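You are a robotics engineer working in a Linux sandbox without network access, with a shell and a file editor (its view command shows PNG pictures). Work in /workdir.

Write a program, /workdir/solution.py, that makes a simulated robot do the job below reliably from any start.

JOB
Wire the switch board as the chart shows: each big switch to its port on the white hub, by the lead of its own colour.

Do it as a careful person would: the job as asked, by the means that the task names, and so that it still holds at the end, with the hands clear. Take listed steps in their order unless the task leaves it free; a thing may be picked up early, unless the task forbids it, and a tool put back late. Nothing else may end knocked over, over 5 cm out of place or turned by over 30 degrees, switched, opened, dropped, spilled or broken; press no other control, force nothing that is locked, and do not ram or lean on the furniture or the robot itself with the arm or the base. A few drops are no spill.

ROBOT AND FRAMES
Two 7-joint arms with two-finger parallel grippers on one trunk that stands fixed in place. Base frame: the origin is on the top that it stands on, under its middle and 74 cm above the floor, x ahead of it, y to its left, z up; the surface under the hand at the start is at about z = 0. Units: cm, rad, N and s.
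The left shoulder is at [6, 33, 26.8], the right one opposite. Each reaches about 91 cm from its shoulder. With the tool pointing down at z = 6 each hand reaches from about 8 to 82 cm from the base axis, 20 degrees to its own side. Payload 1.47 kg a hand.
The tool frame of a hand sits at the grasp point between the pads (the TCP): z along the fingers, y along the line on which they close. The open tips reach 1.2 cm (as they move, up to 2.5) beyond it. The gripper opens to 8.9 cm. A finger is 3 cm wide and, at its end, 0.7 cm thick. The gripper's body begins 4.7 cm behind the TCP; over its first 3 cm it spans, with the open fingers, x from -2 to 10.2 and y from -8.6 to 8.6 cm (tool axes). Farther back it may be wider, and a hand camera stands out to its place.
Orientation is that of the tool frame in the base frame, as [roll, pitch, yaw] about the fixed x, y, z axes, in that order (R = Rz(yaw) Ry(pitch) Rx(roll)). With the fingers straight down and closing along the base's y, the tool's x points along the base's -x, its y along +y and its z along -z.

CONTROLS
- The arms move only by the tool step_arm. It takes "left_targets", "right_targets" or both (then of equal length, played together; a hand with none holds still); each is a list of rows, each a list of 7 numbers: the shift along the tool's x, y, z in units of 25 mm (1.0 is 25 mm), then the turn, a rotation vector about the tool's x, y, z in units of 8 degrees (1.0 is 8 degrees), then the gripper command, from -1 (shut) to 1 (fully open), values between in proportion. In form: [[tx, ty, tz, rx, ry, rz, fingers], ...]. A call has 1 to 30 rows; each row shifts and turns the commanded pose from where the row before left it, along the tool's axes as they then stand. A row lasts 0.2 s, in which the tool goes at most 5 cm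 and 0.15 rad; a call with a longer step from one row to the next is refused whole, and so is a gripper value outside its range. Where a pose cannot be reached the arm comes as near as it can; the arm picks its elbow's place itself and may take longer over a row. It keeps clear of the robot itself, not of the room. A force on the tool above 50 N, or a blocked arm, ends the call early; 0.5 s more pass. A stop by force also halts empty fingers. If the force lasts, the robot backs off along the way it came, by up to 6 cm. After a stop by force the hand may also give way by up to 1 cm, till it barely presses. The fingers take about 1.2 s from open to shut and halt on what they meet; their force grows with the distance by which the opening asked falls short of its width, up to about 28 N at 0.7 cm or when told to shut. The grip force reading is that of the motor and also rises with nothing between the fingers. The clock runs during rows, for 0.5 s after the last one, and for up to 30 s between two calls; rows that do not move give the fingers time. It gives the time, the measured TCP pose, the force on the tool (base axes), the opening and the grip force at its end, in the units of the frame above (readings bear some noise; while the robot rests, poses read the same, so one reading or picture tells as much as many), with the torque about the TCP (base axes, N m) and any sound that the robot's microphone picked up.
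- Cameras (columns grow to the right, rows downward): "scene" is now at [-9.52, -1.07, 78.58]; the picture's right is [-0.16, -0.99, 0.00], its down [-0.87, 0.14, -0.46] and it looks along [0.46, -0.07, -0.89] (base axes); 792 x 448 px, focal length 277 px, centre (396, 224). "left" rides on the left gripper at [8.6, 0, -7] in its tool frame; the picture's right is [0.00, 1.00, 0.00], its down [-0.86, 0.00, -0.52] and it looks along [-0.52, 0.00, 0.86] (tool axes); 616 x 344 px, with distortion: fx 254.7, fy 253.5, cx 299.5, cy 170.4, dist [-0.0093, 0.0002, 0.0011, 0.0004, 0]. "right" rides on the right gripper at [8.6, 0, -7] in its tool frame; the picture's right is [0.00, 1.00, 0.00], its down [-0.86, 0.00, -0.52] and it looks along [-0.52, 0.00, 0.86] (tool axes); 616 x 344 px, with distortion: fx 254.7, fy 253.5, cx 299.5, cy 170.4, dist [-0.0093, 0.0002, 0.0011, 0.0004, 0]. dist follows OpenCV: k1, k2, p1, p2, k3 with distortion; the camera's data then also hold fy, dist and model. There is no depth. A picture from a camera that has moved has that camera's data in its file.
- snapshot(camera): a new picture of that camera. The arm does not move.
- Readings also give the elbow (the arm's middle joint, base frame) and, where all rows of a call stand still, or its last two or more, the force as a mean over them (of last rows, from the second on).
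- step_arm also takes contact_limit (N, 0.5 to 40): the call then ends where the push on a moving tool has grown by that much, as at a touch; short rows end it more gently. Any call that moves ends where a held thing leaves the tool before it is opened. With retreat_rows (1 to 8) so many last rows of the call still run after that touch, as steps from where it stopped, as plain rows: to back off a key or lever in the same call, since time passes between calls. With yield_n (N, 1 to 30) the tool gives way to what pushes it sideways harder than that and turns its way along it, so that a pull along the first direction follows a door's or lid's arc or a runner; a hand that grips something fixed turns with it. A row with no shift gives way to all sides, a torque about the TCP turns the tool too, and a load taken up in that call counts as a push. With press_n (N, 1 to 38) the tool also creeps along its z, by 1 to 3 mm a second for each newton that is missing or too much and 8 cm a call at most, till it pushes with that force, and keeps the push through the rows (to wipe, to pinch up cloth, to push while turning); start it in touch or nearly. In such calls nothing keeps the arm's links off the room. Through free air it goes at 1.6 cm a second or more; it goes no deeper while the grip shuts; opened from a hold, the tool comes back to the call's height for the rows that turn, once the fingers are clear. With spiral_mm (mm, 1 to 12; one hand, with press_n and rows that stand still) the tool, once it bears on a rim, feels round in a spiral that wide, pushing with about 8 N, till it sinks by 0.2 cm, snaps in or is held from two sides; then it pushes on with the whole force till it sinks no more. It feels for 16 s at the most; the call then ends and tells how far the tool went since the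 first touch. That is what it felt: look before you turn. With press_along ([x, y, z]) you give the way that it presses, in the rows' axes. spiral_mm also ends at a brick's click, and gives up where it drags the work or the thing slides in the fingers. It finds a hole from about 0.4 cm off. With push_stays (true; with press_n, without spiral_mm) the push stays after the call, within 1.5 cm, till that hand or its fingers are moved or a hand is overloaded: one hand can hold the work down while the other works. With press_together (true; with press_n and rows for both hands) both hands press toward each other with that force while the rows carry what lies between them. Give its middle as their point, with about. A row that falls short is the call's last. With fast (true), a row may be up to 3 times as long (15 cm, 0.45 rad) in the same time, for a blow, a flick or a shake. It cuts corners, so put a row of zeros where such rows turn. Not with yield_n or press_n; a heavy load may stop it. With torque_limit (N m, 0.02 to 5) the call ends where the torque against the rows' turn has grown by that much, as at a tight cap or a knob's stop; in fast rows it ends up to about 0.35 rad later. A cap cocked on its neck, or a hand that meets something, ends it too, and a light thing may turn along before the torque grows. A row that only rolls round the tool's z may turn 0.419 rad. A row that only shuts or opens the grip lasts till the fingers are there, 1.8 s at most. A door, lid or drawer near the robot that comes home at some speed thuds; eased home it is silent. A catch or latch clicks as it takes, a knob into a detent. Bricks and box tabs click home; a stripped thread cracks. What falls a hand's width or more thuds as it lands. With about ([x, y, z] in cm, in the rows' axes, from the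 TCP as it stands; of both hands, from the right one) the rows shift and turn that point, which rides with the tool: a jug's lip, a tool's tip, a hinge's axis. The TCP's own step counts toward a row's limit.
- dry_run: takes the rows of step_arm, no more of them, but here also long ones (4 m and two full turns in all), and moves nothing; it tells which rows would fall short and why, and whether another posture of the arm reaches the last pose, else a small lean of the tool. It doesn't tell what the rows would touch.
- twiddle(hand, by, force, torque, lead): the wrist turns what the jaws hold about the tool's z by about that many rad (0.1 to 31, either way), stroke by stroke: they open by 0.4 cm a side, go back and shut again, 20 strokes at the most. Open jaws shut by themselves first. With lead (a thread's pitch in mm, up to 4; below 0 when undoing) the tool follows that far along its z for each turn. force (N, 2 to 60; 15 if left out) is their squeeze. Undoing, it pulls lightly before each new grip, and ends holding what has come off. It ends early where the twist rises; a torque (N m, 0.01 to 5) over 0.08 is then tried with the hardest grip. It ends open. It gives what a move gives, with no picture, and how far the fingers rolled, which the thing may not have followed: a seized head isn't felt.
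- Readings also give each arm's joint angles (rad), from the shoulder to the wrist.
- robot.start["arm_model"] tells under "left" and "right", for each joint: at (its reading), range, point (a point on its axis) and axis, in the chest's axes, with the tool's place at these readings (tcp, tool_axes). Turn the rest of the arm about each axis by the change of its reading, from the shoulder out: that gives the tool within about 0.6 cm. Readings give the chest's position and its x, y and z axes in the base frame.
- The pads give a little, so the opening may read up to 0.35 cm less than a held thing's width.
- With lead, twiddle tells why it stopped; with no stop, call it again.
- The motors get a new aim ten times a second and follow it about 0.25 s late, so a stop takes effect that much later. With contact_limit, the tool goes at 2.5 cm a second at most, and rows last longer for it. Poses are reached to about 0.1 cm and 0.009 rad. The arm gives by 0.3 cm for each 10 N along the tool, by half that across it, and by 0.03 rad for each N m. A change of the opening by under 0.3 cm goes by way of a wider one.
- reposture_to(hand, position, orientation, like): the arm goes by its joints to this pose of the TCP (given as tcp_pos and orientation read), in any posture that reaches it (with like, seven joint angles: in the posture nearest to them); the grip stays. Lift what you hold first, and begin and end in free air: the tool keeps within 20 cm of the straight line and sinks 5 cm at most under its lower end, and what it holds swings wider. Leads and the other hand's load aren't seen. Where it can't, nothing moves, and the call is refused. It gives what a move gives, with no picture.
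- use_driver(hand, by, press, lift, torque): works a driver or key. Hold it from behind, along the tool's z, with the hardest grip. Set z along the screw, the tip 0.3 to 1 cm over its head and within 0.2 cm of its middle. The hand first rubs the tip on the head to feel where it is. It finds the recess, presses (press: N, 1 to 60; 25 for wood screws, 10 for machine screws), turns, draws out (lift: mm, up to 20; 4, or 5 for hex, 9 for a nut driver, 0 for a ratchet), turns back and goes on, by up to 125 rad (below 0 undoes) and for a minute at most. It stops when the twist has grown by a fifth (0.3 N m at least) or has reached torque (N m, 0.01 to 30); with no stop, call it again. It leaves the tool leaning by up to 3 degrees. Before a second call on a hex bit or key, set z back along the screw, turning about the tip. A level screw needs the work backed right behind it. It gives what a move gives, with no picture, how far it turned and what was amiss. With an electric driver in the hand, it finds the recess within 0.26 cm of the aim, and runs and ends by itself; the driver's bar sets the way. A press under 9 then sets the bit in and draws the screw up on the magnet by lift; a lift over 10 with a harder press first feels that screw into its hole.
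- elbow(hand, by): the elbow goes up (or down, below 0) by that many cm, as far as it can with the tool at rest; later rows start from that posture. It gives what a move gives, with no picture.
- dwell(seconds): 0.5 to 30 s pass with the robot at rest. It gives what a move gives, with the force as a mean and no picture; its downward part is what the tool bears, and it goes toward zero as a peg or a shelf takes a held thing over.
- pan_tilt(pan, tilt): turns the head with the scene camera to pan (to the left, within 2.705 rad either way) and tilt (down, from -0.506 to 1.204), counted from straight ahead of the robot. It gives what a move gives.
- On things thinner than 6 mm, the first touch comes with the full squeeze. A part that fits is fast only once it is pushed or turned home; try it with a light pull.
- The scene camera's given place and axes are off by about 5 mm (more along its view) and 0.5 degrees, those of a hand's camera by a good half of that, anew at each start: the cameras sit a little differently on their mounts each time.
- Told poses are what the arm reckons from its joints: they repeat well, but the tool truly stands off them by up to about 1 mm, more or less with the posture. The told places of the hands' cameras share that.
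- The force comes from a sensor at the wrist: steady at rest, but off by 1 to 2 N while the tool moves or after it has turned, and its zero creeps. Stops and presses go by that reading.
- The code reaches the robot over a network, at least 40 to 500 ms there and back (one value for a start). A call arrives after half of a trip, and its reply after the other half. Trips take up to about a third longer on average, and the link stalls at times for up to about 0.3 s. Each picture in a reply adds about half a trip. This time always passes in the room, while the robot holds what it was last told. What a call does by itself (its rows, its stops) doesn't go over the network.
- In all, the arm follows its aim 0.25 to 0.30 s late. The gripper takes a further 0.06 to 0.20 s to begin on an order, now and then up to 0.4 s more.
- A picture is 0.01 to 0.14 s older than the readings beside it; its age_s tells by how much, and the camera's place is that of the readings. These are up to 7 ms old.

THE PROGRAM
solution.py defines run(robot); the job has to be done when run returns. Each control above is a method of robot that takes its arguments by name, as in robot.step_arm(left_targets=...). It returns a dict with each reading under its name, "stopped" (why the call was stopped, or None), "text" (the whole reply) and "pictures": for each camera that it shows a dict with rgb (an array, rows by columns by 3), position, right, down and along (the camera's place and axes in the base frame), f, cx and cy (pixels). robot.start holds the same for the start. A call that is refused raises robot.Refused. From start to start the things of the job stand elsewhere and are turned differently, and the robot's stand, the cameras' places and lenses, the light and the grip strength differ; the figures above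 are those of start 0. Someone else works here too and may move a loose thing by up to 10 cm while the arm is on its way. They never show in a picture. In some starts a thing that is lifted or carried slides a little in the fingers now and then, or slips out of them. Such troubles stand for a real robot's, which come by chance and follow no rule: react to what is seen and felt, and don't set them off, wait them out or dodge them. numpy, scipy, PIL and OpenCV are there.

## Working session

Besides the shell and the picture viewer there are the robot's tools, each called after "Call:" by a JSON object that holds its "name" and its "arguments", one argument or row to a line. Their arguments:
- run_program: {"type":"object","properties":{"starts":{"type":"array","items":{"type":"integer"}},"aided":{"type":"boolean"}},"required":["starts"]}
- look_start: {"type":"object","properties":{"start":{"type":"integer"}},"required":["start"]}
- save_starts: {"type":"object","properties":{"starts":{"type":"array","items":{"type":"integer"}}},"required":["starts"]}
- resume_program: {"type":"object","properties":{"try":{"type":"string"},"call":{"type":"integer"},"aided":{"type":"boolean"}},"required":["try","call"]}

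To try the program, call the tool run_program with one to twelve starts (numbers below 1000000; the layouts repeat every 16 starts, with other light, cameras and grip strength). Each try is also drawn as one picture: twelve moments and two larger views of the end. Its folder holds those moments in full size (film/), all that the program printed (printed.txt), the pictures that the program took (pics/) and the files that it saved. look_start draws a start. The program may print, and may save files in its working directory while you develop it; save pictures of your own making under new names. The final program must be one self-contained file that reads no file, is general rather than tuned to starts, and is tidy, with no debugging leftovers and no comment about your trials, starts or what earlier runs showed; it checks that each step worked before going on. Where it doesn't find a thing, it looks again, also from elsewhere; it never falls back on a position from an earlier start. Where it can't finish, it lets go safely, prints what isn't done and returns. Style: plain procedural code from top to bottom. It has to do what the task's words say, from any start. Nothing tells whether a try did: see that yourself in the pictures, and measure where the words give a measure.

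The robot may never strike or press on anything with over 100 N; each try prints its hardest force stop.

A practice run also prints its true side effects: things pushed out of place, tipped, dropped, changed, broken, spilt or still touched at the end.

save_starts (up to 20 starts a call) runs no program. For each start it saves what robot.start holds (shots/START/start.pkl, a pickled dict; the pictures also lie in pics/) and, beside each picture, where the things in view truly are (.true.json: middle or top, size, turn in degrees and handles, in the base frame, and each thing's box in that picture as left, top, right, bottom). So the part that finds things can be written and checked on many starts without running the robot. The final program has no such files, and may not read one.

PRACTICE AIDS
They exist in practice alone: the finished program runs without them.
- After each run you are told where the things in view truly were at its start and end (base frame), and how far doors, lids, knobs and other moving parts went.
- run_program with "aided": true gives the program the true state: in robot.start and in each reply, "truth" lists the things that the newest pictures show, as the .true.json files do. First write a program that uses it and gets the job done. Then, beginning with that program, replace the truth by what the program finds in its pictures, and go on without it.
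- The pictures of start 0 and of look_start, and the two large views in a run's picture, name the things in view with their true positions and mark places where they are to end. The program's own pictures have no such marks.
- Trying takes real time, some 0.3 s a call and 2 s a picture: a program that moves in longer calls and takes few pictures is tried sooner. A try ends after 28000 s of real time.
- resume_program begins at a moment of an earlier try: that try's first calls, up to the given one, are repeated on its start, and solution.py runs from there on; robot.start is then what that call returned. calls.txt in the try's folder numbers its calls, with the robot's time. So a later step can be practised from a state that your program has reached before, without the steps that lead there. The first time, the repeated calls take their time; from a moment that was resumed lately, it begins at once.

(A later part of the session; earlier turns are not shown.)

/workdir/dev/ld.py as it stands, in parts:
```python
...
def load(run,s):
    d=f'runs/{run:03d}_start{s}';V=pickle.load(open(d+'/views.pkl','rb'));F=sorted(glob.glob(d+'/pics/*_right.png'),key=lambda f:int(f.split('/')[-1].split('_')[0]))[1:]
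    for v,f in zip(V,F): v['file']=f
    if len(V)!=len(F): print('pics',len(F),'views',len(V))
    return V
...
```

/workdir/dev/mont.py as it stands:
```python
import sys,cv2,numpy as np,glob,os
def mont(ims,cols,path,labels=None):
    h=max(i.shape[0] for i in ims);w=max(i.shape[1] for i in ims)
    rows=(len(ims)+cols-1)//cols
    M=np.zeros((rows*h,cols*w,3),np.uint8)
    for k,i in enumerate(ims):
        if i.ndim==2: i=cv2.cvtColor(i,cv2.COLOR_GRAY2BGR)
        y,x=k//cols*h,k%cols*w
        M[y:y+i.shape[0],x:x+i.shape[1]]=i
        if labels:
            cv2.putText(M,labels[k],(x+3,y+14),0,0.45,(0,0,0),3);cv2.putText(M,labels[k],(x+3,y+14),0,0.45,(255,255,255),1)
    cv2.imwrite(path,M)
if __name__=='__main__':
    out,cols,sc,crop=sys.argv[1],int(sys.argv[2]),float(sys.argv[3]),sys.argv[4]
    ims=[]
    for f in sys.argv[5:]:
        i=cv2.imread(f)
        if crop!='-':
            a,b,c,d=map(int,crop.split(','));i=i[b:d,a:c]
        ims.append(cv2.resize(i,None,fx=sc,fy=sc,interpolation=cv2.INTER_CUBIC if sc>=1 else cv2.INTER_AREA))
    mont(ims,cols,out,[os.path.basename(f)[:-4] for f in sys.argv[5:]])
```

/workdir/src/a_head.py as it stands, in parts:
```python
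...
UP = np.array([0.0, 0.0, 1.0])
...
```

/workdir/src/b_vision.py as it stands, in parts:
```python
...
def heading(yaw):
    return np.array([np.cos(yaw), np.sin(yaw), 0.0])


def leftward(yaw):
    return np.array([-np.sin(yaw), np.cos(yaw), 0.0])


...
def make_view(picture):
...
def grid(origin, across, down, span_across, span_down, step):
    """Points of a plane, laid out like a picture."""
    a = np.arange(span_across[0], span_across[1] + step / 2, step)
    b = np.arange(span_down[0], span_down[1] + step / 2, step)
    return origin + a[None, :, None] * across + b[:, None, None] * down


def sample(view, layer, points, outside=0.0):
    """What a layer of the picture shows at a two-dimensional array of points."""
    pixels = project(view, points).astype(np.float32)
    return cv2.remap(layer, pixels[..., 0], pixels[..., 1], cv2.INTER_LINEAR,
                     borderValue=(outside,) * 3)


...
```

```bash
cd /workdir && cat src/c_plugs.py src/d_motion.py
```

```text
# ---------------------------------------------------------------- seeing plugs
# A plug's pose is [x, y, z, yaw, pitch, roll]; its pin points along yaw and rises with pitch.

def plug_axes(plug):
    return Rotation.from_euler("ZYX", [plug[3], -plug[4], plug[5]]).as_matrix()


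def outside(corners, pixels):
    """How far pixels lie outside the convex outline of some corners; below 0 is inside."""
    hull = cv2.convexHull(corners.astype(np.float32), returnPoints=False)[:, 0]
    edges = corners[np.roll(hull, -1)] - corners[hull]
    normals = edges[:, ::-1] * [1, -1] / np.maximum(np.linalg.norm(edges, axis=1, keepdims=True), 1e-9)
    return (normals @ pixels.T - (normals * corners[hull]).sum(axis=1, keepdims=True)).max(axis=0)


def plug_outline(view, plug, pixels, parts=(BODY_CORNERS, SLEEVE_CORNERS, STUB_CORNERS)):
    axes = plug_axes(plug)
    return np.min([outside(project(view, plug[:3] + part @ axes.T), pixels) for part in parts], axis=0)


def pixels_per_cm(view, place):
    return view["focal"][0] / max((place - view["at"]) @ view["axes"][:, 2], 1.0)


def window(view, colour, place):
    """The pixels around a place, how much each shows a colour, and how freely it could."""
    corners = project(view, place + np.array(list(itertools.product((-3.4, 3.4), (-3.4, 3.4), (-1, 1)))))
    size = view["grey"].shape[::-1]
    (left, top), (right, bottom) = np.clip([corners.min(axis=0), corners.max(axis=0)], 0, size).astype(int)
    rows, cols = np.mgrid[top:bottom, left:right].reshape(2, -1)
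    own = view[colour][rows, cols]
    hidden = cv2.dilate(np.max([view[name] for name in [*COLOURS, "fingers"] if name != colour], axis=0), None)
    return np.c_[cols, rows].astype(float), own, np.maximum(1 - hidden[rows, cols], own > 0.8)


def plug_misfit(view, plug, seen):
    pixels, own, free = seen
    return (np.clip(0.5 - plug_outline(view, plug, pixels) / 2, 0, 1) - own) * (0.15 + 0.85 * free)


def fit_plug(views, colour, plug, slack):
    """The pose near a given one whose outline fits best; slack is how far each part may stray."""
    windows = []
    for view in views:
        pixels, own, free = window(view, colour, plug[:3])
        near = plug_outline(view, plug, pixels) < 0.8 * pixels_per_cm(view, plug[:3])
        windows.append((pixels[near], own[near], free[near]))
    spread = np.diag(slack)[np.flatnonzero(slack)]

    def misfit(x):
        return np.concatenate([x, *(plug_misfit(view, plug + x @ spread, seen) for view, seen in zip(views, windows))])

    return plug + least_squares(misfit, np.zeros(len(spread)), x_scale=0.3, ftol=1e-4, max_nfev=25).x @ spread


def plug_score(view, colour, plug):
    """From 0 to 1, how surely a view shows a plug of this colour in this pose."""
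    pixels, own, free = window(view, colour, plug[:3])
    scale = pixels_per_cm(view, plug[:3])
    body = plug_outline(view, plug, pixels, [BODY_CORNERS]) / scale
    whole = plug_outline(view, plug, pixels) / scale
    inner, tail, rim = body < -0.08, (whole < 0) & (body > 0), (whole > 0.2) & (whole < 0.7)
    if inner.sum() < 0.8 * scale ** 2:
        return 0.0
    filled, tailed, spilt = [(own[part].sum() + 0.5) / (free[part].sum() + 1) for part in (inner, tail, rim)]
    return min(filled, 2.2 * own[inner].mean(), 0.4 + tailed, 1.3 - 1.2 * spilt, 1.0)


def has_cord(view, colour, plug):
    """Whether a cord of its colour goes on behind a plug, or could beyond the picture's edge."""
    behind = np.array([[plug[:3] - distance * heading(plug[3] + bend) for bend in np.arange(-1.2, 1.2, 0.02)]
                       for distance in np.arange(4.5, 8, 0.25)])
    return (sample(view, view[colour], behind).max(axis=1) > 0.3).sum() >= 8 or project(view, behind[6, 60])[1] < 0


def find_plugs(view, colour, points):
    """The plugs of a colour that lie on a level grid of points, the surest first."""
    step = np.linalg.norm(points[0, 1] - points[0, 0])
    own = (sample(view, view[colour], points) > 0.55).astype(np.uint8)
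    brush = cv2.getStructuringElement(cv2.MORPH_ELLIPSE, (round(0.4 / step) * 2 + 1,) * 2)
    solid = cv2.morphologyEx(own, cv2.MORPH_CLOSE, brush) & (sample(view, view["tint"], points) > 0.07)
    width = cv2.GaussianBlur(cv2.distanceTransform(solid, cv2.DIST_L2, 5) * step, (0, 0), 0.25 / step)
    plugs = []
    for _ in range(14):
        place, half_width = points[np.unravel_index(np.argmax(width), width.shape)], width.max()
        if half_width < 0.33:
            break
        width[np.linalg.norm(points - place, axis=2) < max(0.8, 1.5 * half_width)] = 0
        if half_width > 1.7:
            continue
        seen = window(view, colour, place)
        tries = [np.r_[place + shift * heading(yaw), yaw, 0, 0]
                 for yaw in np.arange(-np.pi, np.pi, np.pi / 9) for shift in (-0.4, 0.4)]
        tries.sort(key=lambda plug: np.sum(plug_misfit(view, plug, seen) ** 2))
        other_way = next(plug for plug in tries if abs(wrap(plug[3] - tries[0][3])) > 1)
        plug = min((fit_plug([view], colour, start, FLAT) for start in (tries[0], other_way)),
                   key=lambda plug: np.sum(plug_misfit(view, plug, seen) ** 2))
        score = plug_score(view, colour, plug)
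        if score > 0.75 and has_cord(view, colour, plug) and all(
                np.linalg.norm(plug[:3] - other[:3]) > 1.0 for _, other in plugs):
            plugs.append((score, plug))
            width[(abs((points - plug[:3]) @ plug_axes(plug)) < [2.4, 0.9, 1]).all(axis=2)] = 0
    return [plug for _, plug in sorted(plugs, key=lambda found: -found[0])]


def find_clutter(views, colour, plug):
    """Points around a plug at which all views agree that there is some other piece of a lead."""
    level = grid(plug[:3] * LEVEL, heading(plug[3]), leftward(plug[3]), (-6, 4.5), (-3, 3), 0.12).reshape(-1, 3)
    points = level + np.arange(0.2, 4.5, 0.15)[:, None, None] * UP
    local = (points - plug[:3]) @ plug_axes(plug)
    own_cord = (local[..., 0] < SLEEVE_END) & (abs(local[..., 1]) < 0.8)
    filled = np.zeros(points.shape[:2], bool)
    for other in COLOURS:
        shares = []
        for view in views:
            layer = cv2.erode(view[other], None)
            if other == colour:
                pixels = window(view, colour, plug[:3])[0]
                cols, rows = pixels[plug_outline(view, plug, pixels) < 2].astype(int).T
                layer[rows, cols] = 0
            shares.append(sample(view, layer, points))
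        filled |= (np.min(shares, axis=0) > 0.5) & ~(own_cord & (other == colour))
    return points[filled]


# ---------------------------------------------------------------- moving and looking
# A pose is a place and a matrix of tool axes. The dict job holds the robot and what is known so far.

def read_pose(reply, hand="right"):
    return (np.array(reply[hand + "_tcp_pos"], float),
            Rotation.from_euler("xyz", reply[hand + "_orientation"]).as_matrix())


def rows_through(poses, gap, step):
    rows = []
    for (place, axes), (goal, goal_axes) in zip(poses, poses[1:]):
        rotvec = Rotation.from_matrix(axes.T @ goal_axes).as_rotvec()
        count = int(max(np.linalg.norm(goal - place) / step, np.linalg.norm(rotvec) / 0.14)) + 1
        for index in range(count):
            shift = (goal - place) @ axes @ turn(rotvec * index / count) / count
            rows.append(np.r_[shift / 2.5, rotvec / count / np.radians(8), 2 * gap / WIDE - 1].tolist())
    return rows


def move(job, *poses, step=3.5, **options):
    """Takes the right hand through some poses; False if it was stopped on the way."""
    rows = rows_through([read_pose(job["now"]), *poses], job["gap"], step)
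    for first in range(0, len(rows), 30):
        job["now"] = job["robot"].step_arm(right_targets=rows[first:first + 30], **options)
        job["heard"] += "".join(job["now"]["text"].split("heard")[1:])
        if job["now"]["stopped"]:
            return False
    return True


def nudge(job, shift, **options):
    place, axes = read_pose(job["now"])
    return move(job, (place + shift, axes), **options)


def set_gap(job, gap):
    job["gap"] = gap
    nudge(job, np.zeros(3))
    return job["now"]["right_finger_gap"]


def settle(job, pose, point=np.zeros(3)):
    """Trims the hand's pose until a point of the tool frame is where that pose puts it."""
    for _ in range(3):
        place, axes = read_pose(job["now"])
        error = pose[0] + pose[1] @ point - place - axes @ point
        if np.linalg.norm(error) > 0.6 or np.linalg.norm(axes - pose[1]) > 0.1:
            return False
        if np.linalg.norm(error @ axes * [0.4, 1, 1]) < 0.06:
            break
        nudge(job, error)
    return True


def reaching(place, axes, hinge=None):
    """The tool's axes, tipped about a hinge just as far as the arm needs to get to a place."""
    outward = (place - SHOULDER) * LEVEL
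    if hinge is None:
        hinge = np.cross(outward, UP) / np.linalg.norm(outward)
    for angle in np.arange(0, 0.7, 0.02):
        tipped = turn(angle * hinge) @ axes
        if np.linalg.norm(outward - WRIST_LENGTH * tipped[:, 2] * LEVEL) < REACH:
            break
    return tipped


def above(pose):
    return pose[0] * LEVEL + max(pose[0][2], TRAVEL_Z) * UP, pose[1]


def look(job):
    view = make_view(job["robot"].snapshot(camera="right")["pictures"]["right"])
    view.update(told=(view["at"], view["axes"]), tool=read_pose(job["now"]), gap=job["now"]["right_finger_gap"])
    if job["table"] is None:
        job["table"] = table_colour(view, view["tool"][0] * LEVEL)
    return add_colours(mounted(view, job["mount"]), job["table"])


def look_from(job, place, yaw, lean=0.0):
    move(job, above(read_pose(job["now"])), (place, reaching(place, tool_axes(yaw, lean))))
    return look(job)


def look_at_board(job, ahead, left, height, lean):
    """A picture from a place that is counted from the middle of the board's face."""
    return look_from(job, by_board(job, ahead, left, height), job["yaw"], lean)


def by_board(job, ahead, left, height):
    ends = sorted(job["sockets"].values(), key=lambda place: place[1])
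    return (ends[0] + ends[-1]) / 2 * LEVEL + ahead * heading(job["yaw"]) + left * leftward(job["yaw"]) + height * UP
```

```bash
cd /workdir && cat src/e_job.py src/z_dev.py
```

```text
# ---------------------------------------------------------------- getting to know the board

def raise_left_hand(job):
    place, axes = read_pose(job["now"], "left")
    rows = rows_through([(place, axes), (place * LEVEL + 56 * UP, axes)], AJAR, 3.5)
    job["now"] = job["robot"].step_arm(left_targets=rows)


def find_board(job):
    """Notes roughly where the switches are, from the head's camera; False if it doesn't see them."""
    robot = job["robot"]
    picture = robot.start["pictures"]["scene"]
    for pan in (None, 0.0, 0.3, -0.3):
        if pan is not None:
            move(job, (SHOULDER + [30, 0, 30], tool_axes(-0.5)))
            robot.pan_tilt(pan=pan, tilt=1.0)
            picture = robot.snapshot(camera="scene")["pictures"]["scene"]
        view = make_view(picture)
        row = find_switch_row(add_colours(view, table_colour(view, 25 * heading(0))))
        if row is not None:
            job.update(sockets=row, yaw=row_yaw(row.values()))
            return True
    return False


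def measure_board(job, aside):
    """Measures all ten sockets and the camera's mount. Gives a close view of the hub, or None."""
    sockets = {colour: job["sockets"][colour] for colour in COLOURS}
    lefts = np.sort([(place - by_board(job, 0, 0, 0)) @ leftward(job["yaw"]) for place in sockets.values()])
    hub = lefts[np.argmax(np.diff(lefts)):][:2].mean()
    views = [look_at_board(job, -13, aside, 24, 0.2), look_at_board(job, -13, aside, 13, 0.5),
             look_at_board(job, -3, hub + aside / 2, 11, 0.5)]
    rings = {colour: find_socket(views[1], place, job["yaw"], colour, 2.0) for colour, place in sockets.items()}
    if any(pixel is None for pixel in rings.values()):
        return None
    sockets = {colour: point_at_height(views[1], pixel, SOCKET_Z) for colour, pixel in rings.items()}
    mount, sockets, _ = fit_mount(views, [(views[1], *ring) for ring in rings.items()], sockets)
    rough = {"sockets": sockets, "yaw": row_yaw(sockets.values())}
    close = mounted(views[2], mount)
    ports = find_ports(close, by_board(rough, 0, hub, SOCKET_Z), rough["yaw"])
    if ports is None:
        return None
    sockets.update(enumerate(point_at_height(close, pixel, SOCKET_Z) for pixel in ports))
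    sightings = [(view, name, find_socket(mounted(view, mount), place, rough["yaw"], name, 0.8))
                 for view in views for name, place in sockets.items() if in_clear_view(view, place)]
    mount, sockets, scatter = fit_mount(views, [seen for seen in sightings if seen[2] is not None], sockets)
    if scatter > 0.8:
        return None
    job.update(mount=mount, sockets=sockets, yaw=row_yaw(sockets.values()))
    return mounted(views[2], mount)


def read_wiring(job):
    """The colour of the lead that belongs in each socket, or None."""
    for aside in (0, -3, 3, -6):
        hub_view = measure_board(job, aside)
        if hub_view is None:
            continue
        ports = [job["sockets"][number] for number in range(len(COLOURS))]
        words = chart_words(look_at_board(job, -10, aside - 5, 24, 0.9), np.mean(ports, axis=0), job["yaw"])
        numbers = words and match_labels(words, hub_view, ports, job["yaw"])
        if numbers:
            return {socket: colour for colour, number in numbers.items() for socket in (colour, int(number))}
    return None


# ---------------------------------------------------------------- choosing a plug and a grip

def table_grid(job):
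    return grid(by_board(job, 0, 0, BODY[2]), leftward(job["yaw"]), heading(job["yaw"]), (-45, 45), (-42, -0.5), 0.1)


def open_sockets(job, colour):
    """The sockets that still lack the lead of a colour, from left to right."""
    names = [name for name, wanted in job["wiring"].items() if wanted == colour and name not in job["seated"]]
    return sorted(names, key=lambda name: -job["sockets"][name][1])


def choose_plug(job, view):
    """The colour, the pose and the socket of the loose plug to take next, or None."""
    points = table_grid(job)
    choices = []
    for colour in COLOURS:
        names = open_sockets(job, colour)
        plugs = find_plugs(view, colour, points)[:len(names)] if names else []
        if not plugs:
            continue
        plugs.sort(key=lambda plug: -plug[1])
        ways = [job["sockets"][name][1] - plug[1] for name, plug in zip(names, plugs)]
        leading = 0 if sum(ways) > 0 else len(plugs) - 1
        crowd = sum(1 - window(view, colour, plug[:3])[2].mean() for plug in plugs)
        cost = job["setbacks"][colour] / 3 + len(names) + 2 * (len(names) - len(plugs)) + crowd
        choices.append((cost, colour, plugs[leading], names[leading] if len(plugs) == len(names) else None))
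    return min(choices, key=lambda choice: choice[0])[1:] if choices else None


def hand_yaw(plug):
    """The hand's yaw over a plug: the plug's own, or the opposite where the wrist can't turn so far."""
    outward = plug[:3] - SHOULDER
    yaw = wrap(plug[3])
    if yaw > np.arctan2(outward[1], outward[0]) - 0.1:
        return yaw - np.pi
    return yaw + np.pi if yaw < -2.9 else yaw


def inspect_plug(job, colour, plug):
    """Looks at a plug from both sides and from behind. Gives its pose and the clutter around it, or None."""
    yaw = hand_yaw(plug)
    place = plug[:3] * LEVEL + TRAVEL_Z * UP
    views = [look_from(job, place + ahead * heading(yaw) + left * leftward(yaw), yaw)
             for ahead, left in ((2, -5), (6, 5), (1, 0))]
    near = grid(plug[:3] * LEVEL + BODY[2] * UP, leftward(0), heading(0), (-3, 3), (-3, 3), 0.1)
    found = find_plugs(views[-1], colour, near)
    if not found:
        return None
    plug = fit_plug(views, colour, min(found, key=lambda other: np.linalg.norm(other[:3] - plug[:3])), FREE)
    if plug[2] < BODY[2] + 0.15 and abs(plug[4]) < 0.07:
        plug = fit_plug(views, colour, np.r_[plug[:2], BODY[2], plug[3], 0, 0], FLAT)
    if np.median([plug_score(view, colour, plug) for view in views]) < 0.7:
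        return None
    return plug, find_clutter(views, colour, plug)


def grip_pose(plug, along, gap, clearance):
    """The hand's pose with the fingers around a point of a plug's axis and their tips off the table."""
    point = plug[:3] + along * plug_axes(plug)[:, 0]
    axes = reaching(point, tool_axes(hand_yaw(plug)))
    tips = (SIGNS * [FINGER_HALF_WIDTH, gap / 2 + FINGER_THICKNESS, 0] + FINGER_TIP * UP) @ axes.T
    depth = max(FINGER_TIP - 0.45, (clearance - point[2] - tips[:, 2].min()) / -axes[2, 2])
    return point - depth * axes[:, 2], axes


def plan_grip(job, plug, clutter):
    """The pose for the best grip, and whether that is a clean grip on the plug's body."""
    grips = []
    for along in (-0.5, -1.0, 0.5, 1.5, -2.0, -3.0, -4.0):
        pose = grip_pose(plug, along, AJAR, 0.22)
        x, y, z = ((clutter - pose[0]) @ pose[1]).T
        beside = (abs(x) < FINGER_HALF_WIDTH + 0.15) & (abs(y) < AJAR / 2 + FINGER_THICKNESS + 0.15)
        if beside.any() and along > -2.5:
            pose = grip_pose(plug, along, AJAR, 0.48)
            beside &= clutter[:, 2] > 0.6
        caught = np.sum(beside & (abs(y) < AJAR / 2)) + 0.3 * np.sum(beside)
        x, y, z = ((clutter - plug[:3]) @ plug_axes(plug)).T
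        lifted = np.sum((x > along) & (x < PIN_TIP) & (abs(y) < BODY[1]) & (z > 0.2))
        corners = pose[0] + (SIGNS * [FINGER_HALF_WIDTH, 3.0, FINGER_TIP]) @ pose[1].T
        cramped = np.max((corners - by_board(job, -0.8, 0, 0)) @ heading(job["yaw"]))
        clean = -1.1 < along < 0 and caught + lifted < 15 and cramped < 0
        grips.append((not clean, caught + 5 * abs(along + 0.5) + 2000 * max(cramped, 0), pose))
    unclean, _, pose = min(grips, key=lambda grip: grip[:2])
    return pose, not unclean


def clear_spot(job, view, colour, plug):
    """A pose near a plug in which it would lie in the open, facing the board and within reach."""
    points = table_grid(job)
    cluttered = (sample(view, view["tint"], points, 1.0) > 0.07) & (np.linalg.norm(points - plug[:3], axis=2) > 0)
    own = ndimage.binary_dilation(sample(view, view[colour], points) > 0.1, iterations=3)
    along, across, _ = np.moveaxis((points - plug[:3]) @ turn(plug[3] * UP), 2, 0)
    cluttered &= ~(own & (abs(across) < np.maximum(1.3, -0.4 * along)) & (abs(along) < 12))
    room = ndimage.distance_transform_edt(~cluttered) * 0.1
    room = ndimage.minimum_filter1d(room, 45, axis=0)
    distance = np.linalg.norm(points - plug[:3], axis=2)
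    cost = 4 * np.maximum(3.2 - room, 0) + 0.6 * distance + 4 * np.maximum(3 - distance, 0)
    cost += 5 * np.maximum((points - by_board(job, -9, 0, 0)) @ heading(job["yaw"]), 0)
    cost += 5 * np.maximum(abs(np.linalg.norm(points - SHOULDER, axis=2) - 45) - 21, 0)
    for name in job["seated"]:
        if job["wiring"][name] == colour:
            cost += 5 * np.maximum(np.linalg.norm(points - job["sockets"][name], axis=2) - 28, 0)
    return points[np.unravel_index(np.argmin(cost), cost.shape)]


# ---------------------------------------------------------------- handling a plug

def let_go(job):
    set_gap(job, AJAR)
    place, axes = read_pose(job["now"])
    clear = place - 1.5 * axes[:, 2], axes
    move(job, clear, above(clear), step=1.5)


def take(job, pose):
    """Lowers the fingers to a pose and shuts them. Gives the width of what they hold, 0 if they can't get there."""
    move(job, above(pose))
    if move(job, pose, step=0.5, contact_limit=5) and settle(job, pose, FINGER_TIP * UP):
        return set_gap(job, SHUT)
    return 0.0


def lay_down(job, plug, grip, spot, lift):
    """Brings a plug that was taken with a grip to a spot, turned toward the board, and lets it go."""
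    yaw = hand_yaw(plug)
    swing = np.clip(yaw + wrap(job["yaw"] - plug[3]), -2.9, 0.3) - yaw
    along = (grip[0] - plug[:3]) @ heading(plug[3])
    place = spot * LEVEL + along * heading(plug[3] + swing) + (grip[0][2] - plug[2] + BODY[2] + 0.1) * UP
    axes = tool_axes(yaw + swing)
    start, start_axes = read_pose(job["now"])
    height = max(place[2] + lift, start[2])
    move(job, (start * LEVEL + height * UP, start_axes), (place * LEVEL + height * UP, axes), contact_limit=6)
    nudge(job, (place[2] - job["now"]["right_tcp_pos"][2]) * UP, step=0.5, contact_limit=4)
    let_go(job)


def held_plug(job, view, colour, hold):
    """Whether a view shows the plug alone between the fingers, and where it was taken."""
    place, axes = view["tool"]
    along = axes @ hold[1]
    plug = np.r_[place + axes @ hold[0], Rotation.from_matrix(
        np.c_[along, axes[:, 1], np.cross(along, axes[:, 1])]).as_euler("ZYX") * [1, -1, 1]]
    fitted = fit_plug([view], colour, plug, (1, 1, 0, 0, 0, 0))
    slide = (fitted[:3] - plug[:3]) @ along
    score = plug_score(view, colour, fitted)
    NOTE('held', slide, score, view["gap"], plug, fit_plug([view], colour, plug, (1, 1, 1, 0, 0.3, 0)) - plug, TERR(colour, plug))
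    return abs(view["gap"] - 2 * BODY[1]) < 0.12 and abs(slide) < 0.25 and score > 0.75


def push_home(job, socket, tip):
    """Pushes the held plug, whose tip is at a point of the tool frame, into a socket until it snaps."""
    ahead = heading(job["yaw"])

    def depth():
        place, axes = read_pose(job["now"])
        return (place + axes @ tip - socket) @ ahead

    heard = len(job["heard"])
    nudge(job, (0.8 - depth()) * ahead, step=0.2, contact_limit=8)
    if depth() < 0.3:
        pose = read_pose(job["now"])
        move(job, pose, pose, press_n=9, spiral_mm=5, press_along=(ahead @ pose[1]).tolist())
    for _ in range(2):
        if depth() > 0.3 and "snap" not in job["heard"][heard:]:
            nudge(job, (PIN_LENGTH + 0.5 - depth()) * ahead, step=0.15, contact_limit=16)
    return "snap" in job["heard"][heard:]


def insert(job, name, hold):
    """Carries the held plug to its socket and plugs it in; False if it is not in."""
    colour, socket, ahead = job["wiring"][name], job["sockets"][name], heading(job["yaw"])
    tip = hold[0] + PIN_TIP * hold[1]
    axes = reaching(socket - 2 * ahead, tool_axes(job["yaw"], np.arctan2(hold[1][2], -hold[1][0])), ahead)
    before = socket - 1.5 * ahead - axes @ tip, axes
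    if not move(job, above(read_pose(job["now"])), above(before), before, contact_limit=6):
        return False
    view = look(job)
    if not held_plug(job, view, colour, hold):
        return False
    pixel = find_socket(view, socket, job["yaw"], name, 0.4, narrow=True)
    if pixel is not None:
        ray = rays(view, pixel)
        error = view["at"] + ray * ((socket - view["at"]) @ ahead) / (ray @ ahead) - socket
        NOTE('socket error', error)
        socket = socket + error * [1, 1, 0.5]
    before = socket - 0.6 * ahead - axes @ tip, axes
    if move(job, before, step=0.5, contact_limit=6) and settle(job, before, tip) and push_home(job, socket, tip):
        nudge(job, 0.04 * np.dot(job["now"]["right_wrist_force"], ahead) * ahead)
        let_go(job)
        return True
    nudge(job, -2.5 * ahead, step=0.4)
    return False


def plug_in(job, view, colour, plug, name):
    """One try at a plug: it is plugged in if it can be taken cleanly, else moved into the open."""
    seen = inspect_plug(job, colour, plug)
    if seen is None:
        return False
    plug, clutter = seen
    pose, clean = plan_grip(job, plug, clutter)
    width = take(job, pose)
    if width < 0.1:
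        let_go(job)
        return False
    grip = read_pose(job["now"])
    along = plug_axes(plug)[:, 0] @ grip[1] * [1, 0, 1]
    hold = (plug[:3] - grip[0]) @ grip[1] * [1, 0, 1], along / np.linalg.norm(along)
    lift = 0.6
    if clean and name is not None and along[0] < 0 and -0.1 < along[2] < 0.3 and held_plug(job, look(job), colour, hold):
        if insert(job, name, hold):
            return True
        lift = TRAVEL_Z - grip[0][2]
    if job["now"]["right_finger_gap"] < 0.1:
        let_go(job)
    else:
        lay_down(job, plug, grip, clear_spot(job, view, colour, plug), lift)
    return False


# ---------------------------------------------------------------- the job

def run(robot):
    job = {"robot": robot, "now": robot.start, "gap": WIDE, "heard": "", "table": None, "mount": np.zeros(6),
           "seated": set(), "setbacks": dict.fromkeys(COLOURS, 0)}
    raise_left_hand(job)
    if not find_board(job):
        print("Not done: the switch board was not found.")
        return
    job["wiring"] = read_wiring(job)
    if job["wiring"] is None:
        print("Not done: the chart or the hub's labels could not be read.")
        return
    job["gap"] = AJAR
    lookouts = [(-17, 0, 25, 0), (-17, -15, 18, 0), (-17, 15, 18, 0), (-17, 0, 25, -0.4)]
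    misses = 0
    for _ in range(22):
        if len(job["seated"]) == len(job["wiring"]) or misses >= len(lookouts):
            break
        view = look_at_board(job, *lookouts[misses])
        choice = choose_plug(job, view)
        if choice is None:
            misses += 1
            continue
        misses = 0
        colour, plug, name = choice
        if plug_in(job, view, colour, plug, name):
            job["seated"].add(name)
            job["setbacks"][colour] = 0
        else:
            job["setbacks"][colour] += 1
    for left in (-17, 0, 17):
        look_at_board(job, -4, left, 13, 0.2)
    look_at_board(job, *lookouts[0])
    print("Not plugged:", [name for name in job["wiring"] if name not in job["seated"]])


# ---- development logging
import pickle, time, traceback
np.set_printoptions(precision=2, suppress=True, linewidth=250)
DBG = {}
_L = {"depth": 0, "views": [], "truth": None, "calls": 0, "f": None, "ev": []}


def _s(x):
    if isinstance(x, dict):
        if "rgb" in x: return "<view %s>" % x.get("n")
        if "robot" in x: return ""
        return "{" + ", ".join(f"{k}:{_s(v)}" for k, v in x.items()) + "}"
    if isinstance(x, np.ndarray):
        if x.shape == (3, 3): return "R" + str(Rotation.from_matrix(x @ np.diag([-1., 1, -1])).as_euler("ZYX"))
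        return str(x) if x.size < 13 else f"<{x.shape}>"
    if isinstance(x, (list, tuple)): return "(" + ", ".join(_s(v) for v in x[:12]) + ")"
    if isinstance(x, (float, np.floating)): return "%.2f" % x
    return str(x)


def NOTE(*a):
    _L["f"].write(" " * _L["depth"] + " ".join(_s(x) for x in a) + "\n"); _L["f"].flush()


def TERR(colour, plug):
    L = [t for t in _L["truth"] or [] if t["name"] == colour + " plug"]
    if not L: return None
    t = min(L, key=lambda t: np.linalg.norm(t["centre"] - plug[:3]))
    d = plug[:3] + 0.25 * plug_axes(plug)[:, 0] - t["centre"]
    return np.array([d @ heading(plug[3]), d @ leftward(plug[3]), d[2], (np.degrees(plug[3]) - t["yaw"]) % 180 - 90, t["tilt"] - 90])


class _Robot:
    def __init__(self, robot): self.r = robot; self.start = robot.start; self.Refused = robot.Refused
    def __getattr__(self, name):
        def call(**k):
            r = getattr(self.r, name)(**k); _L["calls"] += 1
            if r.get("truth") and name == "snapshot": _L["truth"] = r["truth"]
            if "right_tcp_pos" in r:
                extra = [l[:110] for l in r["text"].split("\n") if not l.startswith(("t:", "left", "right", "chest", "head "))]
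                NOTE("#%d" % _L["calls"], "t", r["t"], np.array(r["right_tcp_pos"]), read_pose(r)[1], "F", np.array(r["right_wrist_force"]), "gap", r["right_finger_gap"],
                     "j7", r["right_joint angles"][6], {a: b for a, b in k.items() if "targets" not in a}, *extra)
                _L["t"] = r["t"]
            return r
        return call


def _trace(name):
    inner = globals()[name]
    def outer(*a, **k):
        NOTE(">", name, *[x for x in a if not isinstance(x, list)]); _L["depth"] += 1
        try: r = inner(*a, **k)
        finally: _L["depth"] -= 1
        NOTE("<", name, r, TERR(a[1], r[0]) if name == "inspect_plug" and r else "")
        if name == "plug_in": _L["ev"].append(a[2][0].upper() if r else a[2][0])
        if name in ("inspect_plug", "plan_grip", "choose_plug", "clear_spot", "held_plug"): _L["views"][-1].setdefault("res", []).append((name, [x for x in a[1:] if not isinstance(x, dict)], r))
        return r
    globals()[name] = outer


for _n in "fit_mount read_wiring choose_plug inspect_plug plan_grip clear_spot take lay_down held_plug push_home insert plug_in check_sockets reseat".split():
    if _n in globals(): _trace(_n)
_look = look


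def look(job):
    v = _look(job); v["n"] = _L["calls"]
    tag = next(f.name for f in traceback.extract_stack()[-2::-1] if not f.name.startswith(("look", "<")))
    _L["views"].append(dict({k: v[k] for k in ("at", "axes", "focal", "centre", "dist", "told", "tool", "gap", "n")}, truth=_L["truth"], tag=tag,
                            job=pickle.loads(pickle.dumps({k: x for k, x in job.items() if k not in ("robot", "now")}))))
    NOTE("look", v["n"], tag)
    return v


_run = run


def run(robot):
    _L["f"] = open("log.txt", "w"); t0 = time.process_time()
    try: _run(_Robot(robot))
    except Exception: print(traceback.format_exc()[-600:])
    pickle.dump(_L["views"], open("views.pkl", "wb"))
    print("".join(_L["ev"]), "t", _L.get("t"), "cpu %.0f" % (time.process_time() - t0))
```

```bash
cd /workdir && cat dev/ld.py dev/surv.py dev/vw.py && ls runs/006_start0 runs/005_start0 shots | head -80
```

```text
import glob,pickle,json,sys,time
DBG={}
sys.path.insert(0,'dev')
from mont import mont
for f in sorted(glob.glob('src/[a-y]_*.py')): exec(compile(open(f).read(),f,'exec'))
np.set_printoptions(precision=3,suppress=True,linewidth=200)
def old_view(p,table=None):
    v=make_view(p);h=p['cam'];r=p['reading']
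    v['tool']=(np.array(r[h+'_tcp_pos']),Rotation.from_euler('xyz',r[h+'_orientation']).as_matrix());v['gap']=r[h+'_finger_gap']
    v['told']=(v['at'],v['axes']);v['truth']=p.get('truth')
    return v if table is None else add_colours(v,table)
def bgr(v): return np.ascontiguousarray(np.clip(v['rgb'],0,255).astype(np.uint8)[...,::-1])
PAL={'red':(0,0,255),'orange':(0,140,255),'yellow':(0,255,255),'green':(0,200,0),'blue':(255,80,0)}
def cm(v): return sum(v[c][...,None]*np.array(PAL[c],np.float32) for c in PAL)
def draw_plug(im,v,plug,sc=1,col=(255,255,255),off=(0,0)):
    A=plug_axes(plug)
    for part in (BODY_CORNERS,SLEEVE_CORNERS,np.array([[1.2,0,0],[2.6,0,0],[2.6,0,.01]])):
        h=cv2.convexHull(((project(v,plug[:3]+part@A.T)-off+0.5)*sc-0.5).astype(np.float32))
        cv2.polylines(im,[(h*16).astype(np.int32)],True,col,1,cv2.LINE_AA,4)
def crop_plug(v,plug,half=45,sc=3,draw=True):
    c=project(v,plug[:3]).round().astype(int);im=cv2.copyMakeBorder(bgr(v),400,400,400,400,0)
    c=np.clip(c,-300,[900,640])
    im=cv2.resize(im[c[1]+400-half:c[1]+400+half,c[0]+400-half:c[0]+400+half],None,fx=sc,fy=sc,interpolation=cv2.INTER_CUBIC)
    if draw: draw_plug(im,v,plug,sc,off=c-half)
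    return im
def terr(T,colour,plug):
    L=[t for t in T or [] if t['name']==colour+' plug']
    if not L: return np.full(4,99.)
    t=min(L,key=lambda t:np.linalg.norm(t['centre']-plug[:3]))
    d=plug[:3]+0.1*heading(plug[3])-t['centre']
    return np.array([d@heading(plug[3]),d@leftward(plug[3]),d[2],(np.degrees(plug[3])-t['yaw'])%180-90])
def load(run,s):
    d=f'runs/{run:03d}_start{s}';V=pickle.load(open(d+'/views.pkl','rb'));F=sorted(glob.glob(d+'/pics/*_right.png'),key=lambda f:int(f.split('/')[-1].split('_')[0]))[1:]
    for v,f in zip(V,F): v['file']=f
    if len(V)!=len(F): print('pics',len(F),'views',len(V))
    return V
def full(v):
    if 'rgb' not in v:
        v['rgb']=cv2.imread(v['file'])[...,::-1].astype(np.float32);add_colours(v,v['job']['table'])
    return v
def NOTE(*a): pass
def TERR(*a): pass
exec(open('dev/ld.py').read())
run,s=int(sys.argv[1]),int(sys.argv[2]);a,b=(int(sys.argv[3]),int(sys.argv[4])) if len(sys.argv)>3 else (0,99)
V=[v for v in load(run,s) if v['tag'] in('run','wire_board') and 'file' in v][a:b];ims=[];lb=[]
for v in V:
    im=bgr(full(v));t=''
    for n,ar,r in v.get('res',[]):
        if n=='choose_plug' and r: draw_plug(im,v,r[1]);t=f' {r[0]}->{r[2]}'
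    ims.append(np.ascontiguousarray(im[270::-1,540:60:-1]));lb.append(str(v['n'])+t)
mont(ims,4,'v/a.png',lb)
exec(open('dev/ld.py').read())
ims=[];lb=[]
for spec in sys.argv[2:]:
    run,s,ns=spec.split(':');V=load(int(run),int(s))
    for n in ns.split(','):
        v=full(min(V,key=lambda v:abs(v['n']-int(n))));im=bgr(v)
        for nm,ar,r in v.get('res',[]):
            if nm=='choose_plug' and r: draw_plug(im,v,r[1])
            if nm=='inspect_plug' and r: draw_plug(im,v,r[0])
        im=im[::-1,::-1]
        if sys.argv[1]=='c': im=cv2.resize(im[40:280,196:436],None,fx=1.6,fy=1.6,interpolation=cv2.INTER_CUBIC)
        ims.append(np.ascontiguousarray(im));lb.append(f"{s}:{v['n']} {v['tag']}")
mont(ims,min(len(ims),5 if sys.argv[1]=='c' else 3),'v/a.png',lb)
runs/005_start0:
calls.txt
film
film.png
joints.pkl
mypics.pkl
pics
printed.txt
solution.py
start.pkl

runs/006_start0:
calls.txt
film
film.png
log.txt
pics
printed.txt
solution.py
views.pkl

shots:
0
1
10
11
12
13
14
15
2
3
4
5
6
7
8
9
```

View /workdir/start0/pics/000_scene.png

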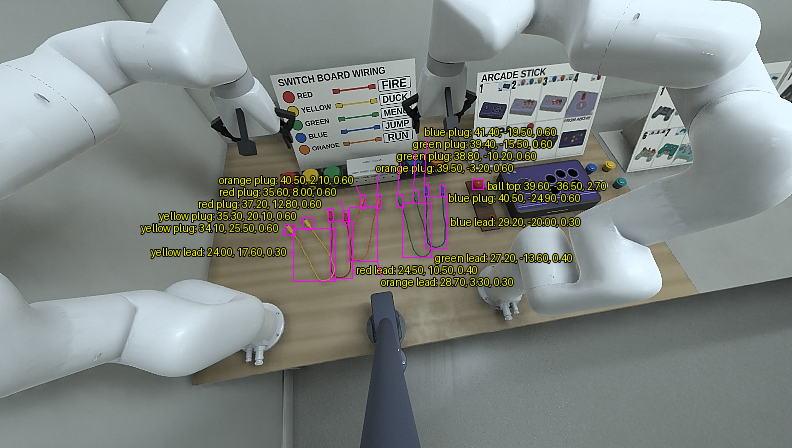

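```bash
cd /workdir && python3 dev/surv.py 6 0 0 12 && cp v/a.png v/b.png && cat dev/mont.py && python3 - <<'E'
import pickle
P=pickle.load(open('runs/005_start0/mypics.pkl','rb'))
print(type(P),len(P))
for p in P: print(p['cam'],p['reading']['right_tcp_pos'],p['reading']['right_orientation'], list(p.keys()))
E
```

```text
import sys,cv2,numpy as np,glob,os
def mont(ims,cols,path,labels=None):
    h=max(i.shape[0] for i in ims);w=max(i.shape[1] for i in ims)
    rows=(len(ims)+cols-1)//cols
    M=np.zeros((rows*h,cols*w,3),np.uint8)
    for k,i in enumerate(ims):
        if i.ndim==2: i=cv2.cvtColor(i,cv2.COLOR_GRAY2BGR)
        y,x=k//cols*h,k%cols*w
        M[y:y+i.shape[0],x:x+i.shape[1]]=i
        if labels:
            cv2.putText(M,labels[k],(x+3,y+14),0,0.45,(0,0,0),3);cv2.putText(M,labels[k],(x+3,y+14),0,0.45,(255,255,255),1)
    cv2.imwrite(path,M)
if __name__=='__main__':
    out,cols,sc,crop=sys.argv[1],int(sys.argv[2]),float(sys.argv[3]),sys.argv[4]
    ims=[]
    for f in sys.argv[5:]:
        i=cv2.imread(f)
        if crop!='-':
            a,b,c,d=map(int,crop.split(','));i=i[b:d,a:c]
        ims.append(cv2.resize(i,None,fx=sc,fy=sc,interpolation=cv2.INTER_CUBIC if sc>=1 else cv2.INTER_AREA))
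    mont(ims,cols,out,[os.path.basename(f)[:-4] for f in sys.argv[5:]])
<class 'list'> 14
right [23.95, 0.01, 23.98] [-3.14, 0.0, -3.14] ['position', 'right', 'down', 'along', 'f', 'cx', 'cy', 'fy', 'dist', 'model', 'age_s', 'rgb', 'cam', 'truth', 'reading']
right [36.73, -5.18, 24.04] [-3.138, 0.899, -3.134] ['position', 'right', 'down', 'along', 'f', 'cx', 'cy', 'fy', 'dist', 'model', 'age_s', 'rgb', 'cam', 'truth', 'reading']
right [43.75, -3.14, 11.02] [-3.137, 0.503, 3.14] ['position', 'right', 'down', 'along', 'f', 'cx', 'cy', 'fy', 'dist', 'model', 'age_s', 'rgb', 'cam', 'truth', 'reading']
right [32.83, -3.17, 11.97] [3.14, -0.004, 3.14] ['position', 'right', 'down', 'along', 'f', 'cx', 'cy', 'fy', 'dist', 'model', 'age_s', 'rgb', 'cam', 'truth', 'reading']
right [37.72, 15.7, 9.04] [3.136, 0.0, -2.639] ['position', 'right', 'down', 'along', 'f', 'cx', 'cy', 'fy', 'dist', 'model', 'age_s', 'rgb', 'cam', 'truth', 'reading']
right [34.69, 19.68, 7.03] [3.14, -0.001, -2.639] ['position', 'right', 'down', 'along', 'f', 'cx', 'cy', 'fy', 'dist', 'model', 'age_s', 'rgb', 'cam', 'truth', 'reading']
right [37.48, 7.72, 9.1] [-3.141, 0.0, -3.087] ['position', 'right', 'down', 'along', 'f', 'cx', 'cy', 'fy', 'dist', 'model', 'age_s', 'rgb', 'cam', 'truth', 'reading']
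right [36.47, 12.75, 7.03] [-3.138, 0.0, -3.088] ['position', 'right', 'down', 'along', 'f', 'cx', 'cy', 'fy', 'dist', 'model', 'age_s', 'rgb', 'cam', 'truth', 'reading']
right [38.68, -2.67, 9.06] [-3.141, 0.002, 2.792] ['position', 'right', 'down', 'along', 'f', 'cx', 'cy', 'fy', 'dist', 'model', 'age_s', 'rgb', 'cam', 'truth', 'reading']
right [39.82, 2.3, 7.01] [-3.138, 0.001, 2.793] ['position', 'right', 'down', 'along', 'f', 'cx', 'cy', 'fy', 'dist', 'model', 'age_s', 'rgb', 'cam', 'truth', 'reading']
right [39.43, -15.15, 9.01] [-3.136, 0.0, -3.018] ['position', 'right', 'down', 'along', 'f', 'cx', 'cy', 'fy', 'dist', 'model', 'age_s', 'rgb', 'cam', 'truth', 'reading']
right [38.09, -10.39, 6.96] [3.141, 0.0, -3.02] ['position', 'right', 'down', 'along', 'f', 'cx', 'cy', 'fy', 'dist', 'model', 'age_s', 'rgb', 'cam', 'truth', 'reading']
right [40.6, -24.55, 9.03] [3.136, -0.002, 2.998] ['position', 'right', 'down', 'along', 'f', 'cx', 'cy', 'fy', 'dist', 'model', 'age_s', 'rgb', 'cam', 'truth', 'reading']
right [40.7, -19.48, 6.99] [-3.141, -0.002, 2.998] ['position', 'right', 'down', 'along', 'f', 'cx', 'cy', 'fy', 'dist', 'model', 'age_s', 'rgb', 'cam', 'truth', 'reading']
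```

View /workdir/v/b.png

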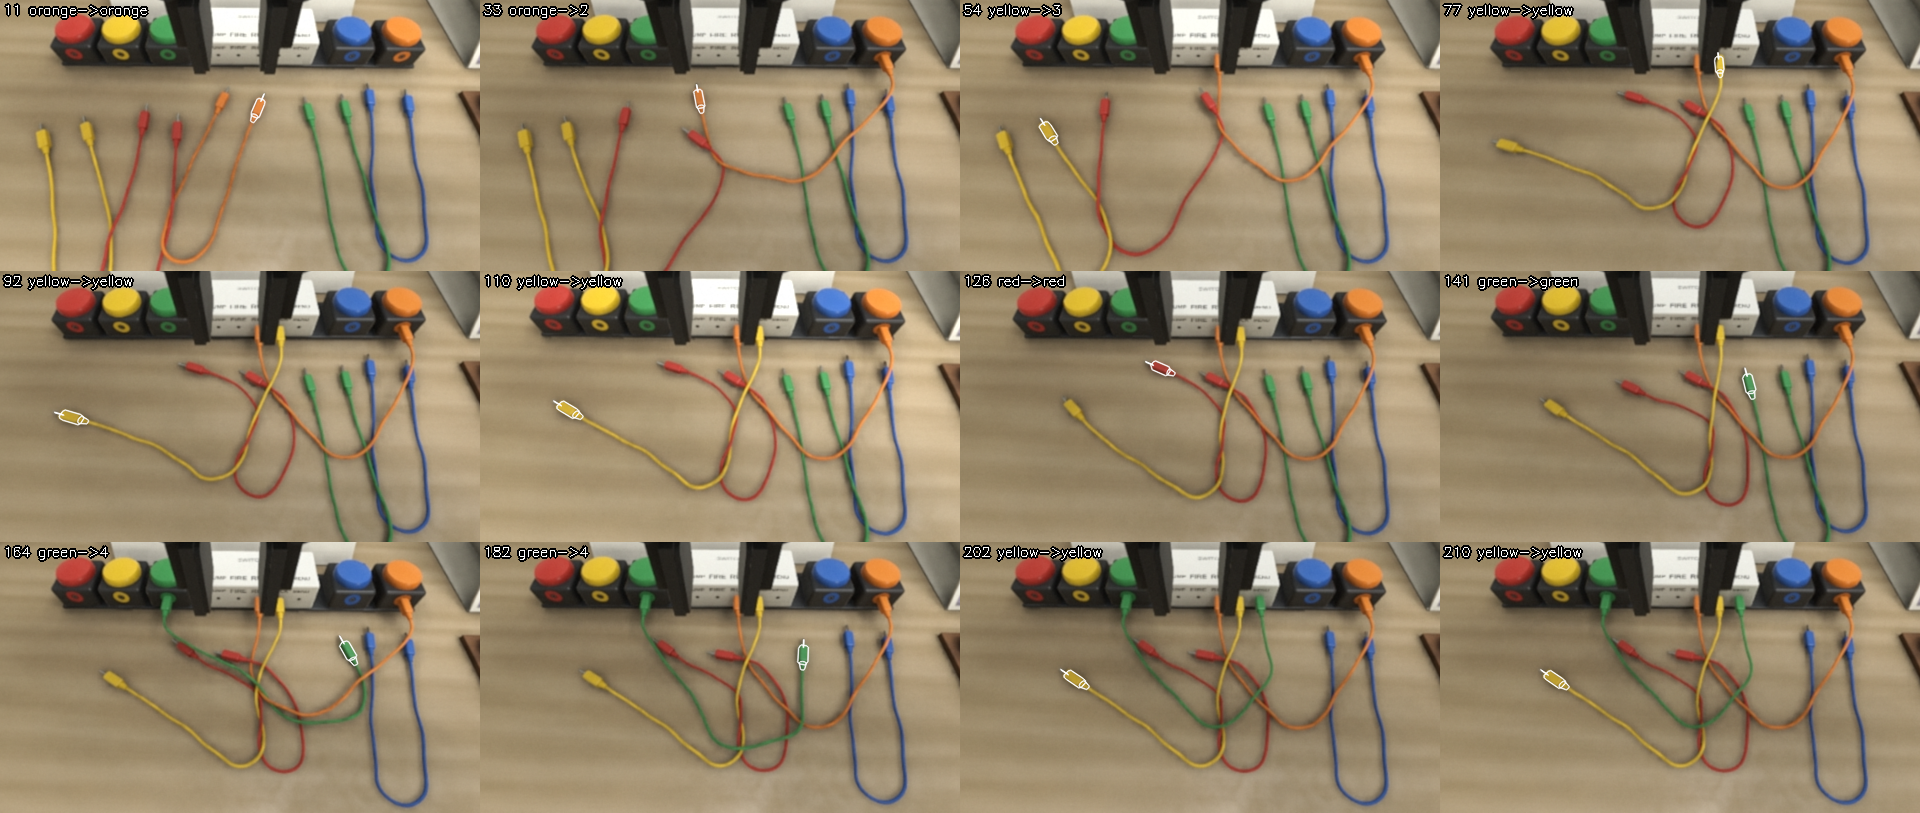

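```bash
cd /workdir && cat > dev/lay.py <<'E'
exec(open('dev/ld.py').read())
ims=[];lb=[]
for s in range(16):
    S=pickle.load(open(f'shots/{s}/start.pkl','rb'));v=make_view(S['pictures']['scene'])
    pts=grid(np.zeros(3)+0.5*UP,-leftward(0),-heading(0),(-45,45),(-62,-5),0.19)
    ims.append(np.ascontiguousarray(np.clip(sample(v,v['rgb'],pts)*1.3,0,255).astype(np.uint8)[...,::-1]));lb.append(str(s))
mont(ims,4,'v/a.png',lb)
E
python3 dev/lay.py
```

```text
(no output)
```

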